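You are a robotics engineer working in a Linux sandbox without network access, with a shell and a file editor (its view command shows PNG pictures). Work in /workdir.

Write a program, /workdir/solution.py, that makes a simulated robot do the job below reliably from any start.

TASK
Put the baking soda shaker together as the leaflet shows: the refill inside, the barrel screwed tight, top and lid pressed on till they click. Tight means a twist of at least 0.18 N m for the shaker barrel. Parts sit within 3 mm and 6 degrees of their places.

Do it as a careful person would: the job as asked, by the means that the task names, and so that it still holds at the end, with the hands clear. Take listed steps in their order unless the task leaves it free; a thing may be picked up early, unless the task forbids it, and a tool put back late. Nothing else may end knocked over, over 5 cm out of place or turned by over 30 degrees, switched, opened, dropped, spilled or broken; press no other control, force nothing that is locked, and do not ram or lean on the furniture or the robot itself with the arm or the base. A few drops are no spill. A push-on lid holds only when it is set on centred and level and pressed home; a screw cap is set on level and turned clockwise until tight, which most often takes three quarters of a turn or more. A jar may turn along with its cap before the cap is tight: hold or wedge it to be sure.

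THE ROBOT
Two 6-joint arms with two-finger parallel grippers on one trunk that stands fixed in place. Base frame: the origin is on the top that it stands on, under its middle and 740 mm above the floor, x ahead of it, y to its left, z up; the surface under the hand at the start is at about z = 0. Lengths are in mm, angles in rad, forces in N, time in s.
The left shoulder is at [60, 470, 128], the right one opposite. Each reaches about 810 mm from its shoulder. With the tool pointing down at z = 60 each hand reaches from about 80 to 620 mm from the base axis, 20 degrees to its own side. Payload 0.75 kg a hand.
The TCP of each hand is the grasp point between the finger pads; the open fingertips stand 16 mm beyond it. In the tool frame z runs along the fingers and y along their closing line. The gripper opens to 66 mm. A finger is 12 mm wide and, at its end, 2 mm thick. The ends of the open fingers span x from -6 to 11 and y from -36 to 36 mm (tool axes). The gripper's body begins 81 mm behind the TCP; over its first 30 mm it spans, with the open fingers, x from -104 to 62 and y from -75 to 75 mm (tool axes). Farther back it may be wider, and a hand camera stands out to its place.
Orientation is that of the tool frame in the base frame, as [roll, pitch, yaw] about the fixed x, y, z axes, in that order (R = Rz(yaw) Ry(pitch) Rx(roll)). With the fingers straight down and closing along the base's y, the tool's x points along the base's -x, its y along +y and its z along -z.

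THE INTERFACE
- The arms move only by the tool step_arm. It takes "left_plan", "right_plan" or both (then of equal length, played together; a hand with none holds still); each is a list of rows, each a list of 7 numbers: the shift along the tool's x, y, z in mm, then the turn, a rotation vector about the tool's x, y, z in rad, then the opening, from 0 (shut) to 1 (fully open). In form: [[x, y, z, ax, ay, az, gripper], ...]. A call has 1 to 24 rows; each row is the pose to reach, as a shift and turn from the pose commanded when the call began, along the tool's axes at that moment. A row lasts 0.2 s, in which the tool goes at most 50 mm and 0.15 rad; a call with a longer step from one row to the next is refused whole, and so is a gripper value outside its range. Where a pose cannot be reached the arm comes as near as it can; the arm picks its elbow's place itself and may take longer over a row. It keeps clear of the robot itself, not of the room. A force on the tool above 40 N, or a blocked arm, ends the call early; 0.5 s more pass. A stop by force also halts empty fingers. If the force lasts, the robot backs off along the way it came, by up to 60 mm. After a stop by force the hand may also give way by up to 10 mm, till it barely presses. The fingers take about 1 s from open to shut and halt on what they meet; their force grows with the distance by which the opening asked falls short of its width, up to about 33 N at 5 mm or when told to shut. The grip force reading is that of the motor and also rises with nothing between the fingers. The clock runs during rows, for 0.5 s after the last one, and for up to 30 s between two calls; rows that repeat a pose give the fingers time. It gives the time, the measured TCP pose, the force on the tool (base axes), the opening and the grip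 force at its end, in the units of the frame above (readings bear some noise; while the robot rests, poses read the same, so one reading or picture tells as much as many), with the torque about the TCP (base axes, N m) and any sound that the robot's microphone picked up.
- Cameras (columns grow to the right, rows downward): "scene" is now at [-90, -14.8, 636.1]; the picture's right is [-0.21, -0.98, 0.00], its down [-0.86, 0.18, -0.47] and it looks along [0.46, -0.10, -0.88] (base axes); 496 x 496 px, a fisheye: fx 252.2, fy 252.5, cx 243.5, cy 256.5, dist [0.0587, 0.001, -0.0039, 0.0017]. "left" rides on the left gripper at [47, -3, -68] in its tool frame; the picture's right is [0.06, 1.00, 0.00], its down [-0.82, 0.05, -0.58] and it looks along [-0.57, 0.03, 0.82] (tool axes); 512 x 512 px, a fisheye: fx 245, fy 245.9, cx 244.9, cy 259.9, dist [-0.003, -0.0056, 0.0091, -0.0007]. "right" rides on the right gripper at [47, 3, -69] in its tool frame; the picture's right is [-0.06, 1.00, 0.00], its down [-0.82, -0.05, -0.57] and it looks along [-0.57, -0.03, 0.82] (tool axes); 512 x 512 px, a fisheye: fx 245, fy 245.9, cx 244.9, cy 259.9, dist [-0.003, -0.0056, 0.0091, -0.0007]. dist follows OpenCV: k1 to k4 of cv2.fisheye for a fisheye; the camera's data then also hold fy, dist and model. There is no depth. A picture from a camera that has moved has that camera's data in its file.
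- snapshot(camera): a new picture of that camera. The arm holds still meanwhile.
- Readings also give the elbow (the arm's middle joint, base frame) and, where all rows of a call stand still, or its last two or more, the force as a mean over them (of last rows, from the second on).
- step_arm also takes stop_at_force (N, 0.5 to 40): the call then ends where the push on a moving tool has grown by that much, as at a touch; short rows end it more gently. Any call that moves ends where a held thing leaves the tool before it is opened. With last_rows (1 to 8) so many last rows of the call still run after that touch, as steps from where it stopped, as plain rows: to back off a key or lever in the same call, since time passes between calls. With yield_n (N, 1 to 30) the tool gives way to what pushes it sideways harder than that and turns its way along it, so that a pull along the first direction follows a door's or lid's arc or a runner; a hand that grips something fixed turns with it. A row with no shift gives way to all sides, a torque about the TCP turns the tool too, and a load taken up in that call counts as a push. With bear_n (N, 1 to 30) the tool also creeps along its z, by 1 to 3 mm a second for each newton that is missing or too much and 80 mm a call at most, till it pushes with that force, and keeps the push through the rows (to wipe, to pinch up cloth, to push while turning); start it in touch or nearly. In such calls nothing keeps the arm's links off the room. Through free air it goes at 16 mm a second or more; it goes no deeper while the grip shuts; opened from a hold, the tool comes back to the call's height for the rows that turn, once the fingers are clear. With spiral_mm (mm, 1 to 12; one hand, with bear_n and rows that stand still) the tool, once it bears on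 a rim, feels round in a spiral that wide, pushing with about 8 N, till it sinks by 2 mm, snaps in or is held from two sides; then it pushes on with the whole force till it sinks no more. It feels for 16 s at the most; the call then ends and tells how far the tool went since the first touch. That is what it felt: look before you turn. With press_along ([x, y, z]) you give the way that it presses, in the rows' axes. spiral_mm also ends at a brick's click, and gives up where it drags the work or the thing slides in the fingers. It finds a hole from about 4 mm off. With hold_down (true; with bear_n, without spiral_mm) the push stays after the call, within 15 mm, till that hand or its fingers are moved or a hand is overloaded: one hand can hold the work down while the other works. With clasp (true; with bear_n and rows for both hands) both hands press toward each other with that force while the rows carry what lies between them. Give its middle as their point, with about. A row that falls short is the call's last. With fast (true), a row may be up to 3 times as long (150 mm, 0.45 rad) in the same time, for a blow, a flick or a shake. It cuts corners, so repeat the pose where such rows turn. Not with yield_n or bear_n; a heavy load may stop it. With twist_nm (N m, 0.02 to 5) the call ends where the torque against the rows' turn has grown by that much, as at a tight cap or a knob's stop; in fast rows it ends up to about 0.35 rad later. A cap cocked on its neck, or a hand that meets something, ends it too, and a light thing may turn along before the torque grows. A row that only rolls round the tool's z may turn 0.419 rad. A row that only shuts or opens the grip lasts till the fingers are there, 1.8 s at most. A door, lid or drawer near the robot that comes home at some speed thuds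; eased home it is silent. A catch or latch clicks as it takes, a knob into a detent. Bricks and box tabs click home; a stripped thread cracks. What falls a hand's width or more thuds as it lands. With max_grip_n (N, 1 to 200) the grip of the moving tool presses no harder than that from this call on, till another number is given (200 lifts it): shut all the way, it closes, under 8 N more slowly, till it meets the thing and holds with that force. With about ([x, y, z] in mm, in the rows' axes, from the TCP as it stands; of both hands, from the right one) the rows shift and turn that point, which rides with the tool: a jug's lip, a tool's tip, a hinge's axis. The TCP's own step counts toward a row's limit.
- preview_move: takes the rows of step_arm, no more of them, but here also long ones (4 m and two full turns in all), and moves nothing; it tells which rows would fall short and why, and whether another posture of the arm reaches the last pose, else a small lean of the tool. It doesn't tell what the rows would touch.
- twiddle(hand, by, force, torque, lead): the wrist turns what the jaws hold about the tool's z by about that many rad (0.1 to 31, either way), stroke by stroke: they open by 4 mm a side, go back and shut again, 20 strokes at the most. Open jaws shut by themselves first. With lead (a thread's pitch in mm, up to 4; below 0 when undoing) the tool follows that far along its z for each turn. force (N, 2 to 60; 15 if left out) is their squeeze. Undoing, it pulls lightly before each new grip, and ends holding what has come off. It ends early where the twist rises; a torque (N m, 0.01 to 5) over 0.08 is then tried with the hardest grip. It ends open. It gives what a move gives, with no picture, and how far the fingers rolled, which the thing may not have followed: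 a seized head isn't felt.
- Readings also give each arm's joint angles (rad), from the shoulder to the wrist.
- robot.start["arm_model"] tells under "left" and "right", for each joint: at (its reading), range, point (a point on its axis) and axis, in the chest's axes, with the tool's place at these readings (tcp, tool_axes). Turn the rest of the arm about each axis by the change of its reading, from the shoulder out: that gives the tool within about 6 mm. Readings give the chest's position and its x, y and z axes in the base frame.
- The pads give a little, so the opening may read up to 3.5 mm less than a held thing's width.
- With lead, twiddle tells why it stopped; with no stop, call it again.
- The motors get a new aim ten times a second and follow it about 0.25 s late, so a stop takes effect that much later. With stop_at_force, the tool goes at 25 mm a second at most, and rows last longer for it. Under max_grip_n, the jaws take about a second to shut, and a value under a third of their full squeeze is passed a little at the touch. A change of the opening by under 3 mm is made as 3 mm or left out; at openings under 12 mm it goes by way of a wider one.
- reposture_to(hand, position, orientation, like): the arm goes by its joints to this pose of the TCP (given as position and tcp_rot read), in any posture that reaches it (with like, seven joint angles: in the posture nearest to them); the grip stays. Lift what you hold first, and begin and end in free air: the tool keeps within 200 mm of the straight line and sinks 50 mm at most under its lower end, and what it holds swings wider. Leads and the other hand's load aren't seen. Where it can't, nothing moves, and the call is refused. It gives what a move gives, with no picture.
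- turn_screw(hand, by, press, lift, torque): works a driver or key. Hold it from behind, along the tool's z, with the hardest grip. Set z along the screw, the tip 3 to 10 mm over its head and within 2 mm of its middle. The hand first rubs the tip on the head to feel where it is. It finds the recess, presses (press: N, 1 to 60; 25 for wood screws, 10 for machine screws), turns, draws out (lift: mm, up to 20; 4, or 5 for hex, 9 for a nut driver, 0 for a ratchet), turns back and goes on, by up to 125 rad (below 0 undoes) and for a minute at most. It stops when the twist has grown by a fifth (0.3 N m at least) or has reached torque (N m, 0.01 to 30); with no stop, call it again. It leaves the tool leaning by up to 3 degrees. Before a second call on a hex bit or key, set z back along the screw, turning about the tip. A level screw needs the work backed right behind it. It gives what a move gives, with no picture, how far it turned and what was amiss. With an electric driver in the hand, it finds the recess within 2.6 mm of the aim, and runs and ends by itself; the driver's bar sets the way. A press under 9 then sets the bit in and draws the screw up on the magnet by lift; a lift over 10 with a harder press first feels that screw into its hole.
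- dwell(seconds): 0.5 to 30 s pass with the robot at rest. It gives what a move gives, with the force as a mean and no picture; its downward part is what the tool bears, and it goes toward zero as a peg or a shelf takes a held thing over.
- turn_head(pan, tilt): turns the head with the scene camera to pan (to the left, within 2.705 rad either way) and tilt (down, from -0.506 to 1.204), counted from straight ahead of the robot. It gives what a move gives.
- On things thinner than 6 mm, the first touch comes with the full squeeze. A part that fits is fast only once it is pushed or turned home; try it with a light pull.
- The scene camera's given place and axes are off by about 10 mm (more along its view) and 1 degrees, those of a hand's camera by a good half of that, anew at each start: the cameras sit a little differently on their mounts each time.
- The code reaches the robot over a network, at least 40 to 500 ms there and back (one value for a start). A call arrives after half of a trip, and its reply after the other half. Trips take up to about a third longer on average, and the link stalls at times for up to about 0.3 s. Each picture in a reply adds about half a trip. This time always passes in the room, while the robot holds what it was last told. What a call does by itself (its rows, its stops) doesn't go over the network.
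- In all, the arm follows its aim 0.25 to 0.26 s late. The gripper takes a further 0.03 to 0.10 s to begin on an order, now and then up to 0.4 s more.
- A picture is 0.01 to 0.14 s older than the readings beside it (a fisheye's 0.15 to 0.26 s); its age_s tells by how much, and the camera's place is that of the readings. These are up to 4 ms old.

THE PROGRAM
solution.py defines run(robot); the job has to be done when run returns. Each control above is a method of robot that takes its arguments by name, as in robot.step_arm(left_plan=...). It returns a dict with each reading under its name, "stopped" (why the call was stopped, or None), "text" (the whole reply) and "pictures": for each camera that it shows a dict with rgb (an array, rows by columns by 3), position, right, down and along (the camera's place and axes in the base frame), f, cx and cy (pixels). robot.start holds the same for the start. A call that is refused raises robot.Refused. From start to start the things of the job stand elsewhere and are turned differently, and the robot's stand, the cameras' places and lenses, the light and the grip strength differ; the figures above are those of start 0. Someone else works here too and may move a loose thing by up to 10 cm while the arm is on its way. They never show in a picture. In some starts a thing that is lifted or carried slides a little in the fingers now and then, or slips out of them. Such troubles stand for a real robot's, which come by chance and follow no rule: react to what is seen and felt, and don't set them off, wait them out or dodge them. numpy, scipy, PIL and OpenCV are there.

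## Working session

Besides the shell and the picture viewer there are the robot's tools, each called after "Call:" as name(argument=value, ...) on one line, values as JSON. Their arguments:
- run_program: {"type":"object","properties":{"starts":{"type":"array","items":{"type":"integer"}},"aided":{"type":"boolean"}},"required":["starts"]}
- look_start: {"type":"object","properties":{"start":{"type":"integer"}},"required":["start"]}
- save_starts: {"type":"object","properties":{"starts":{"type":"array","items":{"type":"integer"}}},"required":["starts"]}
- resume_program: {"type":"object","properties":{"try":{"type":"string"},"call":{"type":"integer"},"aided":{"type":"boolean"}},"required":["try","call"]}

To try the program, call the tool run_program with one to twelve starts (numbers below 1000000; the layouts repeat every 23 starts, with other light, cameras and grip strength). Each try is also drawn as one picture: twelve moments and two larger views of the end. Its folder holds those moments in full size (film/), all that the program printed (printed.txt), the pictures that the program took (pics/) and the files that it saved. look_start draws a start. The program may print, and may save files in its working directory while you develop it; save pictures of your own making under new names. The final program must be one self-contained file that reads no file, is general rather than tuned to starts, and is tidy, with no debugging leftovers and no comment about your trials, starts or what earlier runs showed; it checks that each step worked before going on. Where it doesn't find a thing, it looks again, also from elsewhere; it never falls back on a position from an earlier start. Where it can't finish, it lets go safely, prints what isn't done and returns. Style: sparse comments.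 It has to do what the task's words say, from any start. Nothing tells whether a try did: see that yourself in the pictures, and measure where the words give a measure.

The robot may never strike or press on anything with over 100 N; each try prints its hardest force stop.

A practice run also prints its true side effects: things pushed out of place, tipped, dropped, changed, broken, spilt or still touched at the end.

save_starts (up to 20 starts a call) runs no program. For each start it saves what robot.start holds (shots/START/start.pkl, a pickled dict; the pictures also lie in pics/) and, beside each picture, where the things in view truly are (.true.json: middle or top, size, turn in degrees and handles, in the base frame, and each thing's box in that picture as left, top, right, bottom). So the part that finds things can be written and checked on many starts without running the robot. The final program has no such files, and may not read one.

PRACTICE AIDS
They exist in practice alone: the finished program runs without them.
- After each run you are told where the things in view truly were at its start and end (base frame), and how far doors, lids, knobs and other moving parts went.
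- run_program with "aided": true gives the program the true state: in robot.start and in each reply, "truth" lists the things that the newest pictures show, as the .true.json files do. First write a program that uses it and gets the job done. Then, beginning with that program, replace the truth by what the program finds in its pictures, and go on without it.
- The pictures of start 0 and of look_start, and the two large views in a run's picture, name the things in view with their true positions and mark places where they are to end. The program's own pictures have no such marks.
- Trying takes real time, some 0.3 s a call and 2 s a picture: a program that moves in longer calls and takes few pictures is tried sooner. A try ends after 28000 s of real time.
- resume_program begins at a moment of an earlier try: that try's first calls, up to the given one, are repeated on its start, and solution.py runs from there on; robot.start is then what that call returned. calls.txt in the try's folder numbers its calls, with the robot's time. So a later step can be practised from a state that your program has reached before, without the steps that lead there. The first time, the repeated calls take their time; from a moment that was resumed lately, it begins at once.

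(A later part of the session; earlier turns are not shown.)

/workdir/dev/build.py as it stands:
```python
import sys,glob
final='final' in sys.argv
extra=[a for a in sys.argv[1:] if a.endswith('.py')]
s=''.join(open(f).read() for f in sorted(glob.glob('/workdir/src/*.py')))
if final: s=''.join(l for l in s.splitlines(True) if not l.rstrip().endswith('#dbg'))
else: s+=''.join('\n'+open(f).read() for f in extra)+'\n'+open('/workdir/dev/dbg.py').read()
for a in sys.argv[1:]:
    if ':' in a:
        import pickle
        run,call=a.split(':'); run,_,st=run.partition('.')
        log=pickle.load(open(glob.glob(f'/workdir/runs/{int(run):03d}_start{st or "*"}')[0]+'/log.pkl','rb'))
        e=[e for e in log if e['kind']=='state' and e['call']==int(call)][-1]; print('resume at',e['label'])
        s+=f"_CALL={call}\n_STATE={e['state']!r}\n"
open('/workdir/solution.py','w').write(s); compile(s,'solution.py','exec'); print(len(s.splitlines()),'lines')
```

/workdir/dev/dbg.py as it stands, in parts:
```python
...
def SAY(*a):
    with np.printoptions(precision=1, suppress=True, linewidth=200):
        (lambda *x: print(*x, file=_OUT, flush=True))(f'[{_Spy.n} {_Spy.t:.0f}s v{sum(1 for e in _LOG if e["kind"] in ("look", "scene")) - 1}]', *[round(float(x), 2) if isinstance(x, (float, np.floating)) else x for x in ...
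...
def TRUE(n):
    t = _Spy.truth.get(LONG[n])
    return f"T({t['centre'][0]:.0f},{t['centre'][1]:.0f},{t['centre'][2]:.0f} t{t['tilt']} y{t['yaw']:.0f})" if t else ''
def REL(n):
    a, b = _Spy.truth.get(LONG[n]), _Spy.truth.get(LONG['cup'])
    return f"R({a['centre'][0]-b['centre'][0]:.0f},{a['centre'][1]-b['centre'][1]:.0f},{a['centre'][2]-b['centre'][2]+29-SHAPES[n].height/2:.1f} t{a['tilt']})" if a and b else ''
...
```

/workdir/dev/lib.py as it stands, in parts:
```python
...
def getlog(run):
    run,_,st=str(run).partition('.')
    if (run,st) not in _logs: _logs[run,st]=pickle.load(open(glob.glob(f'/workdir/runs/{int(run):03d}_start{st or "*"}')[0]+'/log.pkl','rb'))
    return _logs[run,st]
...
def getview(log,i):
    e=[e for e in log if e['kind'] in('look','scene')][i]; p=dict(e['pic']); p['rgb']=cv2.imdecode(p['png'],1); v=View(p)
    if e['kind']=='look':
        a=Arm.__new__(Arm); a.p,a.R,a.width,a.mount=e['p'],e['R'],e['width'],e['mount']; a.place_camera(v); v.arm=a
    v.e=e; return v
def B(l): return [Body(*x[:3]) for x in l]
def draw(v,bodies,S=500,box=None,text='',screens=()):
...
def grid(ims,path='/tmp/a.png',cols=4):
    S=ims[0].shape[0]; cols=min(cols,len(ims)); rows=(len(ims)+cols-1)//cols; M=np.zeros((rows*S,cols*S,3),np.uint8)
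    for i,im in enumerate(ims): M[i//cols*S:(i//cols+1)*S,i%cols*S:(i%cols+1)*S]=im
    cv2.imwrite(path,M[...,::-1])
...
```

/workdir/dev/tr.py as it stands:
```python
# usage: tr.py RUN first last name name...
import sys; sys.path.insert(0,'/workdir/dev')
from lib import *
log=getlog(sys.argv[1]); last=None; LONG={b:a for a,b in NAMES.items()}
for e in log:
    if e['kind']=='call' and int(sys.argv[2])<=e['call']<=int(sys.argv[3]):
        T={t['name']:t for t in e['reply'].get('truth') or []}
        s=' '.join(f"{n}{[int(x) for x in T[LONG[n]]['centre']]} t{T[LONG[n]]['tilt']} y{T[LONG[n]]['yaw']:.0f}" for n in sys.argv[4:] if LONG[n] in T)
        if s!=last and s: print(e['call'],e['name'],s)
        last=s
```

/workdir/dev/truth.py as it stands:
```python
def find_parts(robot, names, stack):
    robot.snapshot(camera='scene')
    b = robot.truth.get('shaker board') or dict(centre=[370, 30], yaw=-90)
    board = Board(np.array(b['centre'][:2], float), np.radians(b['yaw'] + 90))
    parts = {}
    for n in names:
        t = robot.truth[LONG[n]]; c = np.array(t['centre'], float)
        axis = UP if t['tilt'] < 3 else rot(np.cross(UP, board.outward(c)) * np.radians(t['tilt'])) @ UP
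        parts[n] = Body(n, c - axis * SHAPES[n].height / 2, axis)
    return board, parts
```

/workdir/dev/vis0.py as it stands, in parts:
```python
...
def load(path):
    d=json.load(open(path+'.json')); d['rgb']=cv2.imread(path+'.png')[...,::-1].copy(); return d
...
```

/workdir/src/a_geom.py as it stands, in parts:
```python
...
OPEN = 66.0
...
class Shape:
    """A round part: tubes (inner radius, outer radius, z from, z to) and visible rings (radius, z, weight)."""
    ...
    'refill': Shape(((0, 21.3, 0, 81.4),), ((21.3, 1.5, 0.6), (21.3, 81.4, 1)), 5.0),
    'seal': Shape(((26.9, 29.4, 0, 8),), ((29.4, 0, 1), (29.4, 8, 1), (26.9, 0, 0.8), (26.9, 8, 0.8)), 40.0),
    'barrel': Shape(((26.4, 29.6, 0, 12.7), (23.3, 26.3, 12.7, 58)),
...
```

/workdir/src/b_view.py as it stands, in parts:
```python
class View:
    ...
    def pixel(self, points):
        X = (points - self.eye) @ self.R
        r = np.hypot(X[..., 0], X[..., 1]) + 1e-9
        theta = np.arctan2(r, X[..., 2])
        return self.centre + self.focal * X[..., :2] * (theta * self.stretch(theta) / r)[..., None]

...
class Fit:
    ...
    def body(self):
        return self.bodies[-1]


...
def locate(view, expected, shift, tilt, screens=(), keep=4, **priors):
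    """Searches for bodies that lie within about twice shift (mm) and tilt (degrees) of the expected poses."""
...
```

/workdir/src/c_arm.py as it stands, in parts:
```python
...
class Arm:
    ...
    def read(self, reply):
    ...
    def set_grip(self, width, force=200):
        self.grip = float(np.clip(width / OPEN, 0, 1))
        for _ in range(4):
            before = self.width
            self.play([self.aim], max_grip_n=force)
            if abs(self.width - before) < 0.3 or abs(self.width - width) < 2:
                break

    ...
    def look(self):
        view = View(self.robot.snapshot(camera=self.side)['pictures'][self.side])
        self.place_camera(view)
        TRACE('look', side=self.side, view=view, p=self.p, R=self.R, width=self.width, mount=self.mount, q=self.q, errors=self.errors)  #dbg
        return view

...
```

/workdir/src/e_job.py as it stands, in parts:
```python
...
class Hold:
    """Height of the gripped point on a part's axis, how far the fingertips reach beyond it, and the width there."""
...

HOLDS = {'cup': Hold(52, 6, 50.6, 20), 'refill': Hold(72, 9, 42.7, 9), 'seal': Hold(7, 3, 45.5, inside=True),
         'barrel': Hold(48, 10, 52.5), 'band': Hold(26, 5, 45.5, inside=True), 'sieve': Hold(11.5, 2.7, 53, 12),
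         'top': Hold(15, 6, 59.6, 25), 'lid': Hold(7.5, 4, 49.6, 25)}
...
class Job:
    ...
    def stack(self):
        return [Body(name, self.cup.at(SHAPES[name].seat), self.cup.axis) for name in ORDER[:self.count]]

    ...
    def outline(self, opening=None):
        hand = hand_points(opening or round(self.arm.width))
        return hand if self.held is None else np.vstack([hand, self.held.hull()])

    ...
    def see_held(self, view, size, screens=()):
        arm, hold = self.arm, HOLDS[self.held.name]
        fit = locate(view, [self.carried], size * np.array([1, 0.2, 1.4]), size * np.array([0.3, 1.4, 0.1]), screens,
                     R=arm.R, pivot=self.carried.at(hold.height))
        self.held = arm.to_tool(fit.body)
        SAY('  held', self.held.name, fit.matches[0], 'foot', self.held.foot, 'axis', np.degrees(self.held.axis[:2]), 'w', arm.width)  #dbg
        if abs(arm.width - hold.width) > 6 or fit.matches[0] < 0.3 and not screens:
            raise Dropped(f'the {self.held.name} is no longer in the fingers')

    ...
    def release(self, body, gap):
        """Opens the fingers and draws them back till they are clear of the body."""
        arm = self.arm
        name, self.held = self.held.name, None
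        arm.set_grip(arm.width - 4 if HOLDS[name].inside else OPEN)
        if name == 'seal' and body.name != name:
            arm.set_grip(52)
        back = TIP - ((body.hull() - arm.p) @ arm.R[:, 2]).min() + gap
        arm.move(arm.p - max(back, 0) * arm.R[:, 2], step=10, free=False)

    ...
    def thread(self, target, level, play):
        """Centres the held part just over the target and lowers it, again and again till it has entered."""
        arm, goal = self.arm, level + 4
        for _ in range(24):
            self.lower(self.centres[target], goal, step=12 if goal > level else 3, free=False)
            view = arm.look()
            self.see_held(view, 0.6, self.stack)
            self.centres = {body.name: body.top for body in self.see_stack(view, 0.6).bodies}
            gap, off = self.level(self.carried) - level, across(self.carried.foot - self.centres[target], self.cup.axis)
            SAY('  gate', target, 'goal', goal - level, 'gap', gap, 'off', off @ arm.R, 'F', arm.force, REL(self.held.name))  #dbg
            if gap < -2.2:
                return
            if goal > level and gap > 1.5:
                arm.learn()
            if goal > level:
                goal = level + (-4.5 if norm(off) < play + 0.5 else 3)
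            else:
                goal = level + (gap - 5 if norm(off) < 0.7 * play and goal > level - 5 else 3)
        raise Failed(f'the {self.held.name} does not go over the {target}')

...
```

```bash
cd /workdir; cat runs/024*/say.txt | cut -c1-220; echo ------; cat runs/025*/say.txt | cut -c1-220; diff runs/025*/solution.py runs/024*/solution.py | cut -c1-200 | head -40
```

```text
[139 0s v-1] CHECK seal
[139 0s v-1] grip plan seal left room 28.78 lean 0.0 q [ 0.3 -0.1  2.4 -0.1  0.9 -2.2]
[139 0s v-1] travel left [304.4 394.8  68. ] room 27.2 z 117.61 23
[142 207s v0]   find seal 0.79 moved [ 7.5 -0.7  1. ] ang 1.65 tool [ 7.7  5.  57.9] T(306,396,13 t0 y-92)
[144 209s v1]   find seal 0.71 moved [0.3 0.2 0.1] ang 0.61 tool [ 3.2 -1.6 36. ] T(306,396,13 t0 y-92)
[148 212s v2]   find seal 0.74 moved [ 0.1 -0.5 -0.1] ang 0.2 tool [ 2.5 -0.2 30.3] T(306,396,13 t0 y-92)
[150 214s v3]   find seal 0.73 moved [-0.   0.6 -0.4] ang 0.85 tool [ 2.  -1.1 20.6] T(306,396,13 t0 y-92)
[150 214s v3]   miss [ 0.1 -1.2  0.6]
[152 222s v3] gripped seal 44.6 0.1
[154 223s v4]   held seal 0.69 foot [ 1.9 -0.4 18.9] axis [1.1 0.8] w 44.6
[154 223s v4] CHECK holding seal
[154 223s v4] travel left [266.8  17.  126.4] room 36.89 z 150.0 46
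[159 238s v5]   held seal 0.67 foot [ 1.9 -0.5 20.5] axis [4.9 1.1] w 45.0
[159 238s v5]   stack [0.66, 0.73] moved [-0.5  1.9  0.8] cup [221.4  -8.9   8.3] [-0.  0.] side [0.  0.6]
[162 241s v6]   held seal 0.67 foot [ 1.9 -0.5 20.6] axis [4.8 1.1] w 45.0
[162 241s v6]   stack [0.55, 0.58] moved [ 0.4 -0.1 -0.5] cup [221.4  -9.1   9.5] [-0.3 -0. ] side [0.  0.6]
[162 241s v6]   gate refill goal 4 gap 2.22 off [-5.2  1.  -0.4] F [ 3.5 -8.8  2.4] R(3,4,86.0 t3)
[164 243s v7]   held seal 0.69 foot [ 1.8 -0.5 20.7] axis [5.  1.2] w 45.0
[164 243s v7]   stack [0.62, 0.61] moved [ 0.4 -0.1  0.1] cup [220.5  -9.3   8.9] [ 0.3 -0.1] side [0.  0.7]
[164 243s v7]   gate refill goal 3 gap 2.79 off [-0.3 -0.6 -0. ] F [-1.   4.3 -1.4] R(0,0,86.0 t3)
[166 245s v8]   held seal 0.71 foot [ 1.9 -0.5 20.5] axis [4.5 1.2] w 45.0
[166 245s v8]   stack [0.56, 0.63] moved [-0.1 -0.  -0.1] cup [220.5  -9.1   9. ] [ 0.3 -0.3] side [0.  0.7]
[166 245s v8]   gate refill goal -4.5 gap -6.4 off [-0.3  0.4 -0. ] F [ 2.9 -8.2  2.6] R(-1,1,77.0 t3)
[168 247s v9]   held seal 0.72 foot [ 1.8 -0.4 20.4] axis [5.7 1.2] w 45.0
[168 247s v9]   stack [0.54, 0.5] moved [-0.3 -0.3 -0.2] cup [221.   -9.6   9.2] [0.2 0.1] side [0.  0.3]
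[168 247s v9]   gate cup goal 4 gap 0.15 off [0.2 1.3 0.1] F [-3.   6.1  1.2] R(-1,1,59.0 t2)
[170 249s v10]   held seal 0.7 foot [ 2.2 -0.5 19.9] axis [5.3 1.2] w 45.3
[170 249s v10]   stack [0.63, 0.51] moved [-0.2  0.1  0.4] cup [221.   -9.3   8.6] [ 0.3 -0.1] side [0.  0.3]
[170 249s v10]   gate cup goal -4.5 gap -2.16 off [ 0.3 -0.3  0. ] F [ 2.5 -7.8  2.8] R(0,0,56.0 t3)
[172 250s v11]   held seal 0.66 foot [ 2.3 -0.6 20. ] axis [4.8 1.2] w 45.6
[172 250s v11]   stack [0.65, 0.48] moved [-0.1 -0.5  0.3] cup [221.4  -9.7   8.7] [ 0.3 -0.1] side [0.  0.4]
[172 250s v11]   gate cup goal -7.16 gap -2.51 off [ 0.3 -0.7  0. ] F [ 2.8 -6.  10.2] R(0,-1,56.0 t4)
[176 261s v11] travel left [197.8  61.3 116.1] room 37.88 z 150.0 27
[181 271s v12]   stack [0.42, 0.7, 0.35] moved [2.5 5.3 0.5] cup [226.5  -5.4   8.5] [-0.6 -0.4] side [0.  0.7 0.5]
[181 271s v12] INSPECT seal 0.41 level 33.52 ang 2.22 off 2.29 R(-31,67,85.0 t7) T(225,-5,38 t0 y11)
[181 271s v12] FAILED seal the seal is not seated
[181 271s v12] Traceback (most recent call last):
  File "solution.py", line 1185, in run
    try: _run(_Spy(robot))
         ~~~~^^^^^^^^^^^^^
  File "solution.py", line 1096, in run
    job.set_cup() if name == 'cup' else job.add(name)
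                                        ~~~~~~~^^^^^^
  File "solution.py", line 1080, in add
    self.inspect()
    ~~~~~~~~~~~~^^
  File "solution.py", line 1050, in inspect
    raise Failed(f'the {part.name} is not seated')
<run_path>.Failed: the seal is not seated

------
[1 254s v-1] [0.  0.  0.  0.  0.  0.  0.6] {} w 43.1 g 4.5 p [230.6, -2.7, 81.2] [1.2, -2.7, 5.4] T(223,-11,70 t6 y88) T(222,-11,38 t0 y10)
[3 256s v-1] [ 0.   0.  -4.   0.   0.   0.   0.6] {} w 43.1 g 4.9 p [230.7, -2.6, 81.3] [-1.1, 0.7, 0.2] T(223,-11,70 t6 y88) T(222,-11,38 t0 y10)
[5 258s v-1] [ 0.   0.  -3.   0.   0.   0.   0.6] {} w 42.8 g 4.5 p [230.7, -0.3, 81.9] [-4.7, 11.4, -4.6] T(223,-9,70 t6 y88) T(222,-8,38 t0 y10)
[7 259s v-1] [ 0.   0.  -3.   0.   0.   0.   0.6] {} w 42.8 g 4.1 p [230.8, -0.3, 83.8] [-3.9, 10.9, -4.8] T(223,-9,72 t6 y88) T(222,-8,39 t2 y10)
[9 261s v-1] [ 0.   0.  -3.   0.   0.   0.   0.6] {} w 42.8 g 4.2 p [230.4, 0.8, 84.6] [-3.1, 7.9, -4.8] T(222,-8,73 t5 y88) T(221,-6,40 t3 y10)
[11 263s v-1] [ 0.   0.  -3.   0.   0.   0.   0.6] {} w 42.8 g 4.4 p [230.4, 1.0, 86.2] [-3.1, 8.5, -6.5] T(222,-8,74 t5 y88) T(221,-6,41 t3 y10)
1108,1119c1108,1117
< def run(robot):
<     def st(rows, **k):
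<         r = robot.step_arm(left_plan=rows, **k)
<         SAY(np.array(rows[-1]), k, 'w', r['left_width'], 'g', r['left_grip_force'], 'p', r['left_position'], r['left_ft_force'], TRUE('seal'), TRUE('cup'))
<         robot.snapshot(camera='left')
<     g = 41.6/66
<     st([[0,0,0,0,0,0,g]]*5)
<     st([[0,0,-4,0,0,0,g]]*3)
<     st([[0,0,-3,0,0,0,g]]*3)
<     st([[0,0,-3,0,0,0,g]]*3)
<     st([[0,0,-3,0,0,0,g]]*3)
<     st([[0,0,-3,0,0,0,g]]*3)
---
> def find_parts(robot, names, stack):
>     robot.snapshot(camera='scene')
>     b = robot.truth.get('shaker board') or dict(centre=[370, 30], yaw=-90)
>     board = Board(np.array(b['centre'][:2], float), np.radians(b['yaw'] + 90))
>     parts = {}
>     for n in names:
>         t = robot.truth[LONG[n]]; c = np.array(t['centre'], float)
>         axis = UP if t['tilt'] < 3 else rot(np.cross(UP, board.outward(c)) * np.radians(t['tilt'])) @ UP
>         parts[n] = Body(n, c - axis * SHAPES[n].height / 2, axis)
>     return board, parts
1190a1189,1190
> _CALL=139
> _STATE=b'\x80\x04\x95w\x1b\x00\x00\x00\x00\x00\x00\x8c\x03OBJ\x94\x8c\x03Job\x94}\x94(\x8c\x04arms\x94]\x94(h\x00\x8c\x03Arm\x94}\x94(\x8c\x04side\x94\x8c\x04left\x94\x8c\x04sign\x94K\x01\x8c\x02q0\
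```

View /workdir/start0/pics/000_scene.png

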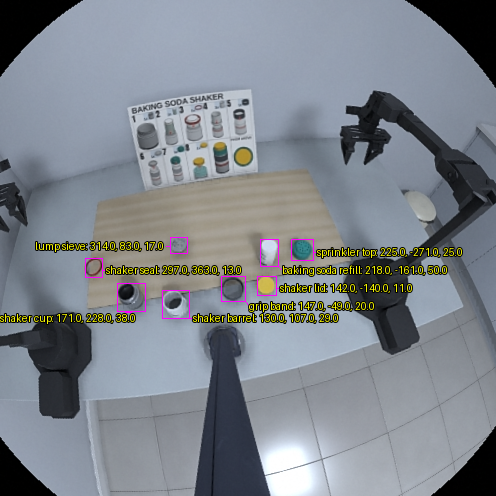

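```bash
cd /workdir; cat > /tmp/z1.py <<'E'
import sys; sys.path.insert(0,'/workdir/dev')
from lib import *
log=getlog(24); ims=[]
for i in (2,4,5,10):
    v=getview(log,i)
    e=[e for e in log if e['kind']=='fit' and e['index']==i and e['bodies'][0][0]=='seal'][-1]
    b=B(e['bodies'])
    P=np.concatenate([v.pixel(x.outline(v.eye)[0]) for x in b]); mid=(P.min(0)+P.max(0))/2; h=int((P.max(0)-P.min(0)).max()/2+10); box=(int(mid[0])-h,int(mid[1])-h,2*h)
    ims.append(draw(v,b if i in(4,5) else [],700,box,str(i)))
grid(ims,cols=2)
E
python3 /tmp/z1.py
```

```text
(no output)
```

View /tmp/a.png

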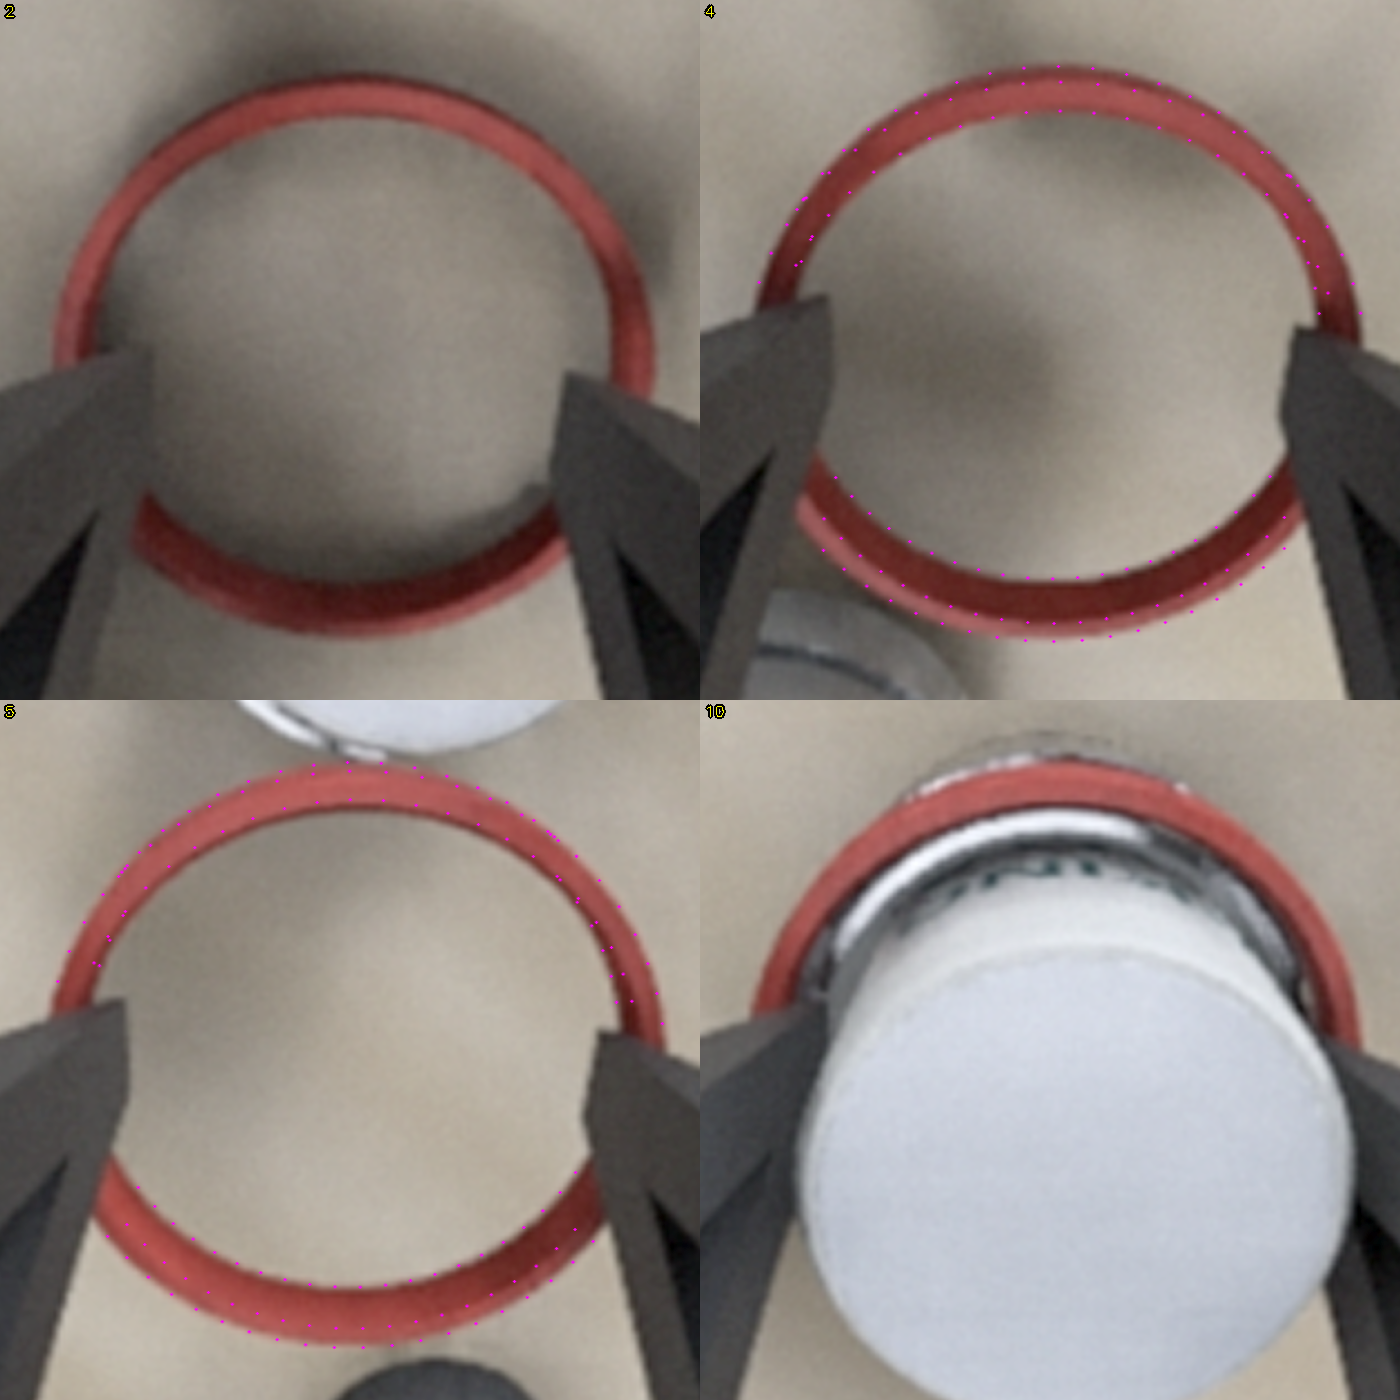

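```bash
cd /workdir; cat > /tmp/z1.py <<'E'
import sys; sys.path.insert(0,'/workdir/dev')
from lib import *
log=getlog(24); 
def red(v):
    im=v.image; return (im[...,0]-im[...,1])/(im.sum(2)/3+10)
M=[red(getview(log,i)) for i in (4,5,7)]
im=np.clip(np.stack([M[0],M[1],M[1]],-1)*255/0.8,0,255).astype(np.uint8)
im2=np.clip(np.stack([M[1],M[2],M[2]],-1)*255/0.8,0,255).astype(np.uint8)
ys,xs=np.nonzero(M[0]>0.5); x0,y0=xs.min()-10,ys.min()-15
f=lambda im:cv2.resize(im[y0:y0+170,x0:x0+170],(750,750),interpolation=cv2.INTER_CUBIC)
grid([f(im),f(im2)],cols=2)
E
python3 /tmp/z1.py; python3 dev/tr.py 24 150 176 seal cup
```

```text
150 snapshot seal[306, 396, 13] t0 y-92 cup[222, -10, 38] t0 y8
151 step_arm seal[307, 396, 14] t2 y-92 cup[222, -10, 38] t0 y8
153 step_arm seal[308, 397, 47] t2 y-92 cup[222, -10, 38] t0 y8
155 step_arm seal[310, 396, 134] t1 y-92 cup[222, -10, 38] t0 y8
156 step_arm seal[289, 236, 135] t3 y-16 cup[222, -10, 38] t0 y8
157 step_arm seal[267, 16, 134] t1 y84 cup[222, -10, 38] t0 y8
158 step_arm seal[265, 15, 115] t1 y84 cup[222, -10, 38] t0 y8
160 step_arm seal[226, -8, 110] t3 y84 cup[222, -10, 38] t0 y8
161 step_arm seal[225, -6, 99] t3 y84 cup[222, -10, 38] t0 y8
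163 step_arm seal[222, -9, 99] t3 y84 cup[222, -10, 38] t0 y8
164 snapshot seal[222, -10, 99] t3 y84 cup[222, -10, 38] t0 y8
165 step_arm seal[221, -9, 90] t3 y84 cup[222, -10, 38] t0 y8
167 step_arm seal[221, -9, 72] t2 y85 cup[222, -10, 38] t0 y8
169 step_arm seal[222, -10, 69] t3 y85 cup[222, -10, 38] t0 y8
171 step_arm seal[222, -11, 69] t4 y86 cup[222, -10, 38] t1 y8
172 snapshot seal[222, -11, 69] t4 y86 cup[222, -10, 38] t0 y8
173 step_arm seal[223, -11, 70] t7 y88 cup[222, -11, 38] t0 y10
174 step_arm seal[223, -11, 69] t6 y88 cup[222, -11, 38] t0 y10
176 step_arm seal[225, -8, 104] t5 y88 cup[225, -6, 71] t4 y11
```

View /tmp/a.png

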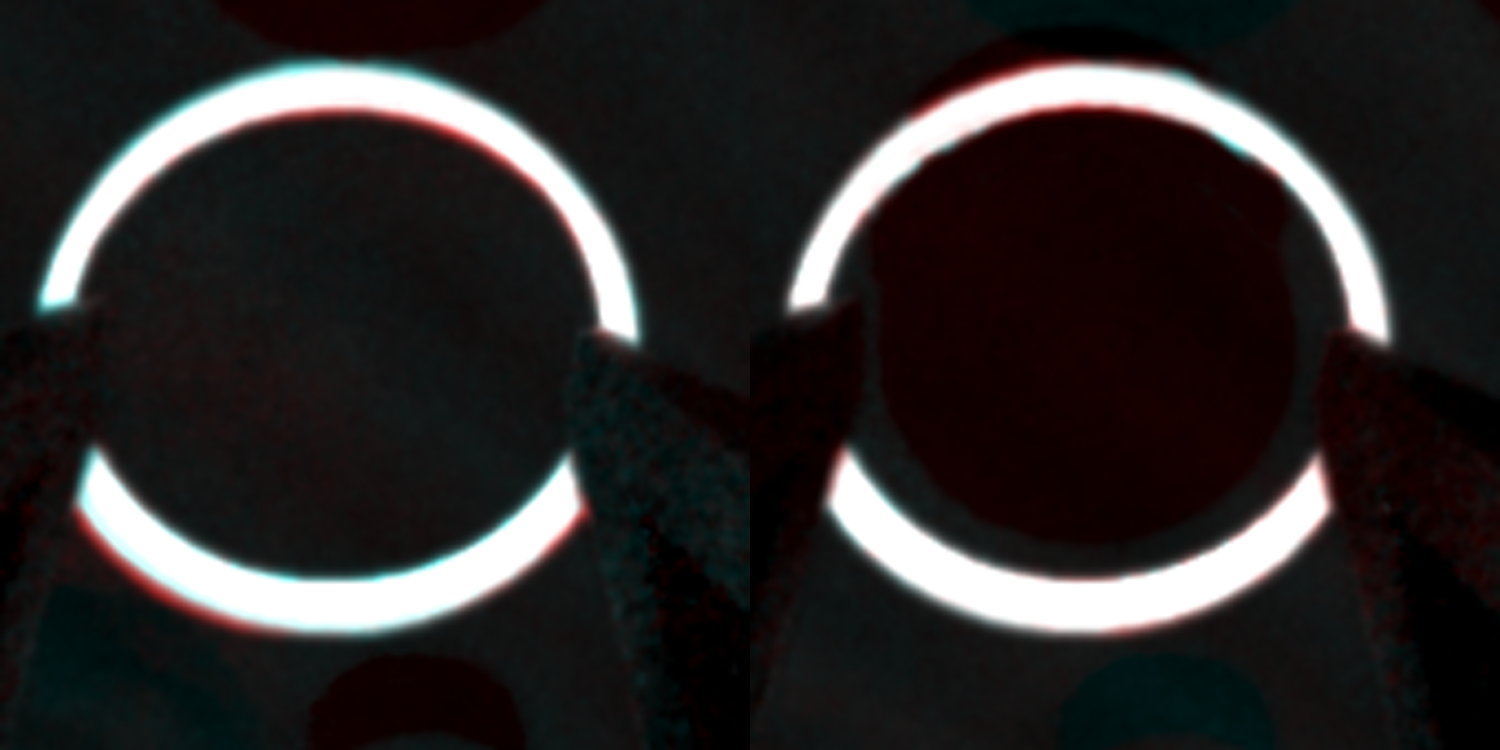

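```bash
cd /workdir; python3 - <<'E'
import re
p='src/e_job.py'; s=open(p).read()
s=s.replace("'seal': Hold(7, 3, 45.5, inside=True)","'seal': Hold(7.5, 2.0, 46, inside=True)")
s=s.replace("""        fit = locate(view, [self.carried], size * np.array([1, 0.2, 1.4]), size * np.array([0.3, 1.4, 0.1]), screens,
""","""        tilt = 0.05 if hold.inside else size * np.array([0.3, 1.4, 0.1])
        fit = locate(view, [self.carried], size * np.array([1, 0.2, 1.4]), tilt, screens,
""")
s=s.replace("""            if gap < -2.2:
                return
""","""            if gap < (-3.3 if self.held.name == 'seal' else -2.2):
                return
""")
s=s.replace("""        arm.set_grip(arm.width - 4 if HOLDS[name].inside else OPEN)
        if name == 'seal' and body.name != name:
""","""        arm.set_grip(max(arm.width - 3.5, 43) if HOLDS[name].inside else OPEN)
        if name == 'seal' and body.name != name:
            arm.look(); SAY('released', arm.width, REL('seal'))  #dbg
""")
open(p,'w').write(s)
p='src/a_geom.py'; s=open(p).read()
s=s.replace("'seal': Shape(((26.9, 29.4, 0, 8),), ((29.4, 0, 1), (29.4, 8, 1), (26.9, 0, 0.8), (26.9, 8, 0.8)), 40.0)","'seal': Shape(((26.9, 29.4, 0, 8),), ((29.3, 0.4, 1), (29.3, 7.6, 1), (27, 0.4, 0.8), (27, 7.6, 0.8)), 40.0)")
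open(p,'w').write(s)
E
python3 - <<'E'
import json,glob
t=json.load(open(glob.glob('/workdir/shots/19/pics/*scene.true.json')[0]))
for x in t['things']: print({k:v for k,v in x.items() if k!='box'})
E
```

```text
{'name': 'shaker cup', 'centre': [254.0, 125.0, 38.0], 'size': [59.0, 59.0, 58.0], 'yaw': 15.0, 'tilt': 0, 'foot_top_z': [9.0, 67.0]}
{'name': 'baking soda refill', 'centre': [256.0, 251.0, 50.0], 'size': [43.0, 43.0, 82.0], 'yaw': 135.0, 'tilt': 0, 'foot_top_z': [9.0, 91.0]}
{'name': 'shaker seal', 'centre': [306.0, 396.0, 13.0], 'size': [59.0, 59.0, 8.0], 'yaw': -92.0, 'tilt': 0, 'foot_top_z': [9.0, 17.0]}
{'name': 'grip band', 'centre': [280.0, 0.0, 23.0], 'size': [60.0, 60.0, 28.0], 'yaw': -22.0, 'tilt': 0, 'foot_top_z': [9.0, 37.0]}
{'name': 'lump sieve', 'centre': [197.0, -228.0, 17.0], 'size': [53.0, 53.0, 15.0], 'yaw': 31.0, 'tilt': 0, 'foot_top_z': [9.0, 24.0]}
{'name': 'shaker barrel', 'centre': [218.0, 374.0, 38.0], 'size': [59.0, 59.0, 58.0], 'yaw': -32.0, 'tilt': 0, 'foot_top_z': [9.0, 67.0]}
{'name': 'sprinkler top', 'centre': [298.0, -173.0, 25.0], 'size': [60.0, 60.0, 31.0], 'yaw': 11.0, 'tilt': 0, 'foot_top_z': [9.0, 40.0]}
{'name': 'shaker lid', 'centre': [109.0, 76.0, 6.0], 'size': [50.0, 50.0, 12.0], 'yaw': -167.0, 'tilt': 0, 'foot_top_z': [0.0, 13.0]}
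{'name': 'shaker board', 'centre': [357.0, 84.0, 5.0], 'size': [800.0, 410.0, 9.0], 'yaw': -92.0, 'tilt': 0, 'foot_top_z': [0.0, 9.0]}
{'name': 'shaker leaflet', 'centre': [677.0, 80.0, 133.0], 'size': [420.0, 193.0, 265.0], 'yaw': -90.0, 'tilt': 0, 'foot_top_z': [0.0, 265.0]}
```

```bash
cd /workdir; python3 dev/build.py dev/truth.py 19:139
```

```text
resume at seal
1192 lines
```

Call:
resume_program(try="019_start19", call=139, aided=true)

```text
start 19: the program ran to its end; ended at 277 s after 49 calls; force stops 1, the hardest at 50 N; side effects: sh seal is still touched; picture: runs/026_start19/film.png
truly, at the start (base frame, mm): shaker cup middle [254.0, 125.0, 38.0], turned 15.0 degrees; baking soda refill middle [256.0, 251.0, 50.0], turned 135.0 degrees; shaker seal middle [306.0, 396.0, 13.0], turned -92.0 degrees; grip band middle [280.0, 0.0, 23.0], turned -22.0 degrees; lump sieve middle [197.0, -228.0, 17.0], turned 31.0 degrees; shaker barrel middle [218.0, 374.0, 38.0], turned -32.0 degrees; sprinkler top middle [298.0, -173.0, 25.0], turned 11.0 degrees; shaker lid middle [109.0, 76.0, 6.0], turned -167.0 degrees; shaker board middle [357.0, 84.0, 5.0], turned -92.0 degrees; shaker leaflet middle [677.0, 80.0, 133.0], turned -90.0 degrees
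truly, at the end (base frame, mm): shaker cup middle [222.0, -10.0, 38.0], turned 8.0 degrees; baking soda refill middle [222.0, -9.0, 55.0], turned -142.0 degrees; shaker seal middle [222.0, 373.0, 70.0], turned 22.0 degrees; grip band middle [375.0, 124.0, 23.0], turned -6.0 degrees; lump sieve middle [197.0, -228.0, 17.0], turned 31.0 degrees; shaker barrel middle [224.0, 372.0, 39.0], turned -32.0 degrees; sprinkler top middle [298.0, -173.0, 25.0], turned 11.0 degrees; shaker lid middle [109.0, 76.0, 6.0], turned -167.0 degrees; shaker board middle [357.0, 84.0, 5.0], turned -92.0 degrees
^^^^^^
  File "solution.py", line 825, in pick
    arm.move(grip_point(body, R), R, step=6, free=False)
    ~~~~~~~~^^^^^^^^^^^^^^^^^^^^^^^^^^^^^^^^^^^^^^^^^^^^
  File "solution.py", line 547, in move
    raise Failed(f'the {self.side} hand was stopped')
<run_path>.Failed: the left hand was stopped

real 133 cpu 8
```

```bash
cd /workdir; cat runs/026*/say.txt | cut -c1-220
```

```text
[139 0s v-1] CHECK seal
[139 0s v-1] grip plan seal left room 29.28 lean 0.0 q [ 0.3 -0.1  2.4 -0.1  0.9 -2.2]
[139 0s v-1] travel left [304.4 394.8  68. ] room 27.2 z 117.61 23
[142 207s v0]   find seal 0.69 moved [ 8.  -0.7  1.9] ang 2.39 tool [ 7.9  5.8 57.2] T(306,396,13 t0 y-92)
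[144 209s v1]   find seal 0.67 moved [0.  0.3 0.2] ang 0.16 tool [ 3.1 -2.  35.2] T(306,396,13 t0 y-92)
[148 212s v2]   find seal 0.72 moved [ 0.  -0.4 -0.1] ang 0.47 tool [ 2.6 -0.1 30.4] T(306,396,13 t0 y-92)
[150 214s v3]   find seal 0.76 moved [ 0.2  0.2 -0.2] ang 0.79 tool [ 2.3 -0.1 22.2] T(306,396,13 t0 y-92)
[150 214s v3]   miss [ 0.5 -0.2  0.7]
[152 221s v3] gripped seal 48.4 0.1
[154 223s v4]   held seal 0.69 foot [ 2.8 -0.  21.8] axis [1.3 0. ] w 48.4
[154 223s v4] CHECK holding seal
[154 223s v4] travel left [267.7  17.4 129.1] room 34.02 z 150.0 46
[159 238s v5]   held seal 0.63 foot [ 3.1 -0.1 21.7] axis [1.3 0. ] w 48.4
[159 238s v5]   stack [0.69, 0.72] moved [-0.4  2.   0.3] cup [221.3  -9.    8.7] [-0.1  0.2] side [0.  0.5]
[162 241s v6]   held seal 0.67 foot [ 3.  -0.1 21.9] axis [ 1.3 -0. ] w 48.4
[162 241s v6]   stack [0.67, 0.76] moved [ 0.  -0.2  2.3] cup [220.7  -9.3   6.7] [0.5 0.4] side [0.  1.5]
[162 241s v6]   gate refill goal 4 gap 4.93 off [-1.2  1.1 -0. ] F [ 3.1 -9.7  2.2] R(2,4,84.0 t1)
[164 244s v7]   held seal 0.66 foot [ 3.  -0.2 21.7] axis [1.3 0. ] w 48.4
[164 244s v7]   stack [0.54, 0.58] moved [ 0.3 -0.2 -0. ] cup [220.8  -9.2   9. ] [ 0.3 -0.1] side [0.  0.6]
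[164 244s v7]   gate refill goal -4.5 gap -7.46 off [-2.1  1.7 -0.1] F [ 3.3 -8.7  3.1] R(0,4,74.0 t0)
[166 245s v8]   held seal 0.63 foot [ 2.9 -0.2 22.4] axis [1.3 0. ] w 48.4
[166 245s v8]   stack [0.58, 0.53] moved [-0.   0.1  0.6] cup [221.   -9.3   8.4] [0. 0.] side [0.  0.4]
[166 245s v8]   gate cup goal 4 gap 2.05 off [-1.6  1.5 -0. ] F [ 0.1 -0.6  4. ] R(0,3,59.0 t1)
[168 247s v9]   held seal 0.63 foot [ 2.9 -0.1 23.3] axis [1.4 0. ] w 48.4
[168 247s v9]   stack [0.54, 0.52] moved [-0.1 -0.2  0.6] cup [221.2  -9.8   8.4] [0.  0.4] side [0.  0.5]
[168 247s v9]   gate cup goal 3 gap 0.76 off [-0.2  0.2 -0. ] F [-1.9  3.5 -2.5] R(0,1,59.0 t1)
[170 249s v10]   held seal 0.66 foot [ 2.9 -0.1 23.3] axis [ 1.4 -0. ] w 48.4
[170 249s v10]   stack [0.64, 0.46] moved [-0.3 -0.2  0.3] cup [221.3  -9.3   8.7] [ 0.2 -0. ] side [0.  0.4]
[170 249s v10]   gate cup goal -4.5 gap -5.22 off [-0.1  0.2 -0. ] F [  3.7 -10.5   5.9] R(0,1,53.0 t1)
[172 251s v11] released 44.3 R(1,-1,54.0 t1)
[175 255s v11] travel left [197.6  61.7 116.1] room 38.89 z 150.0 27
[180 266s v12]   stack [0.54, 0.63, 0.4] moved [-1.3 -0.   0.3] cup [222.1 -10.4   8.7] [-0.3 -0.2] side [0.  0.6 1. ]
[180 266s v12] INSPECT seal 0.4 level 39.19 ang 2.41 off 0.4 R(-26,73,83.0 t2) T(222,-10,38 t0 y8)
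[180 266s v12] CHECK barrel
[180 266s v12] grip plan barrel left room 63.88 lean 0.0 q [ 0.6 -0.4  2.6 -0.1  1.  -0. ]
[180 266s v12] travel left [218. 374. 118.] room 34.64 z 115.2 12
[183 271s v13]   find barrel 0.68 moved [5.7 1.  1.4] ang 0.24 tool [ -4.    3.3 106. ] T(218,374,38 t0 y-32)
[185 273s v14]   find barrel 0.6 moved [ 0.1 -0.3  1.8] ang 0.43 tool [ 0.1 -0.5 82.2] T(218,374,38 t0 y-32)
[187 275s v15]   find barrel 0.64 moved [ 0.   0.1 -0.8] ang 0.08 tool [ 0.1 -0.5 81.7] T(218,374,38 t0 y-32)
[188 277s v15]   < step_arm ['stopped in row 4 (left hand): the force on the tool passed its limit at 50 N (the readings are from after the stop); the commanded pose is now the measured one']
[188 277s v15] FAILED barrel the left hand was stopped
[188 277s v15] Traceback (most recent call last):
  File "solution.py", line 1187, in run
    try: _run(_Spy(robot))
         ~~~~^^^^^^^^^^^^^
  File "solution.py", line 1098, in run
    job.set_cup() if name == 'cup' else job.add(name)
                                        ~~~~~~~^^^^^^
  File "solution.py", line 1056, in add
    self.pick(name)
    ~~~~~~~~~^^^^^^
  File "solution.py", line 825, in pick
    arm.move(grip_point(body, R), R, step=6, free=False)
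    ~~~~~~~~^^^^^^^^^^^^^^^^^^^^^^^^^^^^^^^^^^^^^^^^^^^^
  File "solution.py", line 547, in move
    raise Failed(f'the {self.side} hand was stopped')
<run_path>.Failed: the left hand was stopped
```

```bash
cd /workdir; python3 dev/tr.py 19 160 175 seal cup; python3 dev/tr.py 20 160 180 seal cup;  python3 dev/tr.py 26 165 178 seal cup; ls pics start0/pics; python3 - <<'E'
import sys; sys.path.insert(0,'/workdir/dev')
from lib import *
log=getlog(26); ims=[]
for i in (9,10,11):
    v=getview(log,i)
    ims.append(draw(v,[],600,(170,120,200),str(i)))
grid(ims,cols=3)
E
```

```text
160 step_arm seal[220, -9, 109] t1 y-109 cup[222, -10, 38] t0 y8
161 step_arm seal[221, -9, 101] t1 y-109 cup[222, -10, 38] t0 y8
162 snapshot seal[222, -8, 100] t1 y-109 cup[222, -10, 38] t0 y8
163 step_arm seal[222, -8, 97] t1 y-109 cup[222, -10, 38] t0 y8
165 step_arm seal[221, -6, 63] t17 y-110 cup[221, -8, 40] t4 y8
166 step_arm seal[222, -9, 61] t14 y-109 cup[222, -10, 38] t0 y8
160 step_arm seal[219, -9, 109] t1 y-109 cup[222, -10, 38] t0 y8
161 step_arm seal[222, -9, 105] t1 y-109 cup[222, -10, 38] t0 y8
162 snapshot seal[222, -8, 104] t1 y-109 cup[222, -10, 38] t0 y8
163 step_arm seal[223, -8, 99] t0 y-109 cup[222, -10, 38] t0 y8
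165 step_arm seal[222, -9, 102] t1 y-109 cup[222, -10, 38] t0 y8
167 step_arm seal[222, -11, 63] t19 y-110 cup[222, -10, 38] t0 y8
165 step_arm seal[222, -7, 72] t1 y86 cup[222, -10, 38] t0 y8
167 step_arm seal[222, -9, 72] t1 y87 cup[222, -10, 38] t0 y8
169 step_arm seal[222, -9, 66] t1 y87 cup[222, -10, 38] t0 y8
171 step_arm seal[223, -11, 67] t1 y87 cup[222, -10, 38] t1 y8
173 step_arm seal[222, -10, 66] t1 y87 cup[222, -10, 38] t0 y8
175 step_arm seal[223, -9, 104] t2 y87 cup[222, -10, 38] t0 y8
176 step_arm seal[223, -9, 131] t1 y87 cup[222, -10, 38] t0 y8
177 step_arm seal[199, 55, 131] t3 y-6 cup[222, -10, 38] t0 y8
178 step_arm seal[196, 63, 131] t2 y-18 cup[222, -10, 38] t0 y8
pics:

start0/pics:
000_left.json
000_left.png
000_right.json
000_right.png
000_scene.json
000_scene.png
```

View /tmp/a.png

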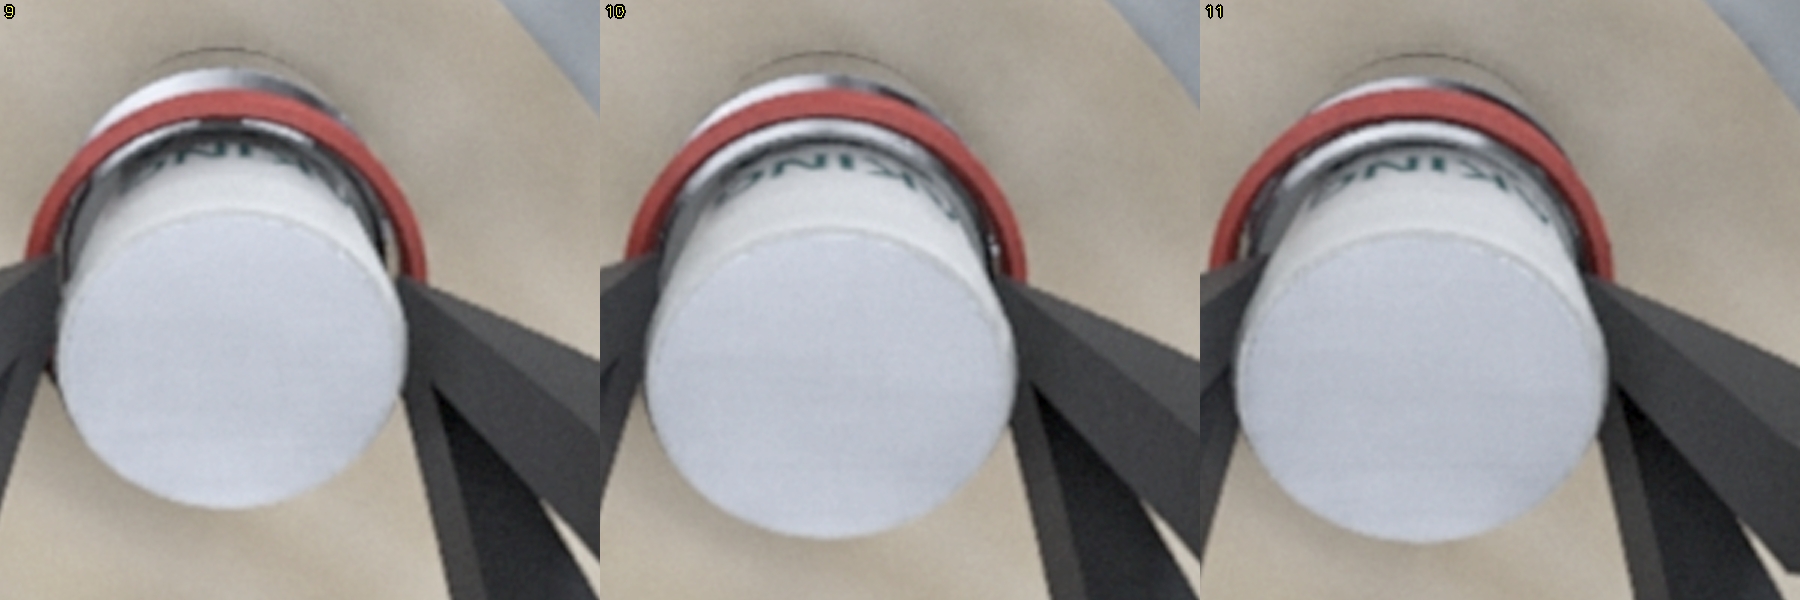

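```bash
cd /workdir; cat dev/e8.py | head -3; python3 - <<'E'
import sys; sys.path.insert(0,'/workdir/dev')
from lib import *
log=getlog(26)
for e in log:
    if e['kind']=='call' and 166<=e['call']<=175:
        r=e['reply']; print(e['call'],e['name'],np.array(e['args'].get('left_plan',[[0]])[-1]).round(2).tolist(),r.get('left_position'),r.get('left_tcp_rot'),r.get('left_width'),r.get('left_grip_force'),r.get('left_ft_force'))
E
cat > dev/e8.py <<'E'
def run(robot):
    def st(rows, **k):
        r = robot.step_arm(left_plan=rows, **k)
        SAY(np.array(rows[-1]), k, 'w', r['left_width'], 'g', r['left_grip_force'], 'p', r['left_position'], r['left_ft_force'], TRUE('seal'), TRUE('cup'), TRUE('refill'))
        robot.snapshot(camera='left')
    g = 44.5/66
    st([[0,0,0,0,0,0,g]]*8)
    st([[0,0,0,0,0,0,g]]*8)
    st([[0,0,-6,0,0,0,g]]*3)
    for i in range(7): st([[0,0,-3,0,0,0,g]]*3)
E
python3 dev/build.py dev/e8.py
```

```text
def run(robot):
    def st(rows, **k):
        r = robot.step_arm(left_plan=rows, **k)
166 snapshot [0] None None None None None
167 step_arm [0.23, -3.86, -11.24, 0.03, 0.02, -0.01, 0.83] [231.7, -1.7, 89.0] [3.109, 0.024, -2.639] 48.4 0.0 [-1.9, 3.5, -2.5]
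168 snapshot [0] None None None None None
169 step_arm [-0.52, 3.09, 10.46, -0.01, -0.0, -0.0, 0.83] [231.8, -1.5, 83.3] [3.119, 0.022, -2.635] 48.4 0.0 [3.7, -10.5, 5.9]
170 snapshot [0] None None None None None
171 step_arm [0.0, 0.0, 0.0, 0.0, 0.0, 0.0, 0.68] [231.3, -1.6, 83.3] [3.119, 0.023, -2.637] 44.3 3.2 [-0.3, 2.4, -1.5]
172 snapshot [0] None None None None None
173 step_arm [0.0, 0.0, 0.0, 0.0, 0.0, 0.0, 0.79] [231.5, -2.1, 82.9] [3.122, 0.023, -2.634] 48.0 0.0 [3.9, -11.7, 2.9]
174 step_arm [0.0, 0.0, 0.0, 0.0, 0.0, 0.0, 0.79] [231.5, -2.1, 83.0] [3.122, 0.023, -2.632] 48.0 0.1 [4.2, -11.6, 2.8]
175 step_arm [-2.7, 0.18, -50.2, 0.03, -0.01, -0.01, 0.79] [232.6, -1.5, 120.7] [3.12, 0.033, -2.622] 48.0 0.1 [1.1, -3.3, -6.1]
1190 lines
```

Call:
resume_program(try="026_start19", call=31, aided=true)

```text
start 19: the program ran to its end; ended at 59 s after 20 calls; force stops 0; side effects: none; picture: runs/027_start19/film.png
truly, at the start (base frame, mm): shaker cup middle [254.0, 125.0, 38.0], turned 15.0 degrees; baking soda refill middle [256.0, 251.0, 50.0], turned 135.0 degrees; shaker seal middle [306.0, 396.0, 13.0], turned -92.0 degrees; grip band middle [280.0, 0.0, 23.0], turned -22.0 degrees; lump sieve middle [197.0, -228.0, 17.0], turned 31.0 degrees; shaker barrel middle [218.0, 374.0, 38.0], turned -32.0 degrees; sprinkler top middle [298.0, -173.0, 25.0], turned 11.0 degrees; shaker lid middle [109.0, 76.0, 6.0], turned -167.0 degrees; shaker board middle [357.0, 84.0, 5.0], turned -92.0 degrees; shaker leaflet middle [677.0, 80.0, 133.0], turned -90.0 degrees
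truly, at the end (base frame, mm): shaker cup middle [254.0, 125.0, 38.0], turned 15.0 degrees; baking soda refill middle [256.0, 251.0, 50.0], turned 135.0 degrees; shaker seal middle [306.0, 396.0, 13.0], turned -92.0 degrees; grip band middle [375.0, 124.0, 23.0], turned -6.0 degrees; lump sieve middle [197.0, -228.0, 17.0], turned 31.0 degrees; shaker barrel middle [218.0, 374.0, 38.0], turned -32.0 degrees; sprinkler top middle [298.0, -173.0, 25.0], turned 11.0 degrees; shaker lid middle [109.0, 76.0, 6.0], turned -167.0 degrees; shaker board middle [357.0, 84.0, 5.0], turned -92.0 degrees; shaker leaflet middle [677.0, 80.0, 133.0], turned -90.0 degrees
real 22 cpu 0
```

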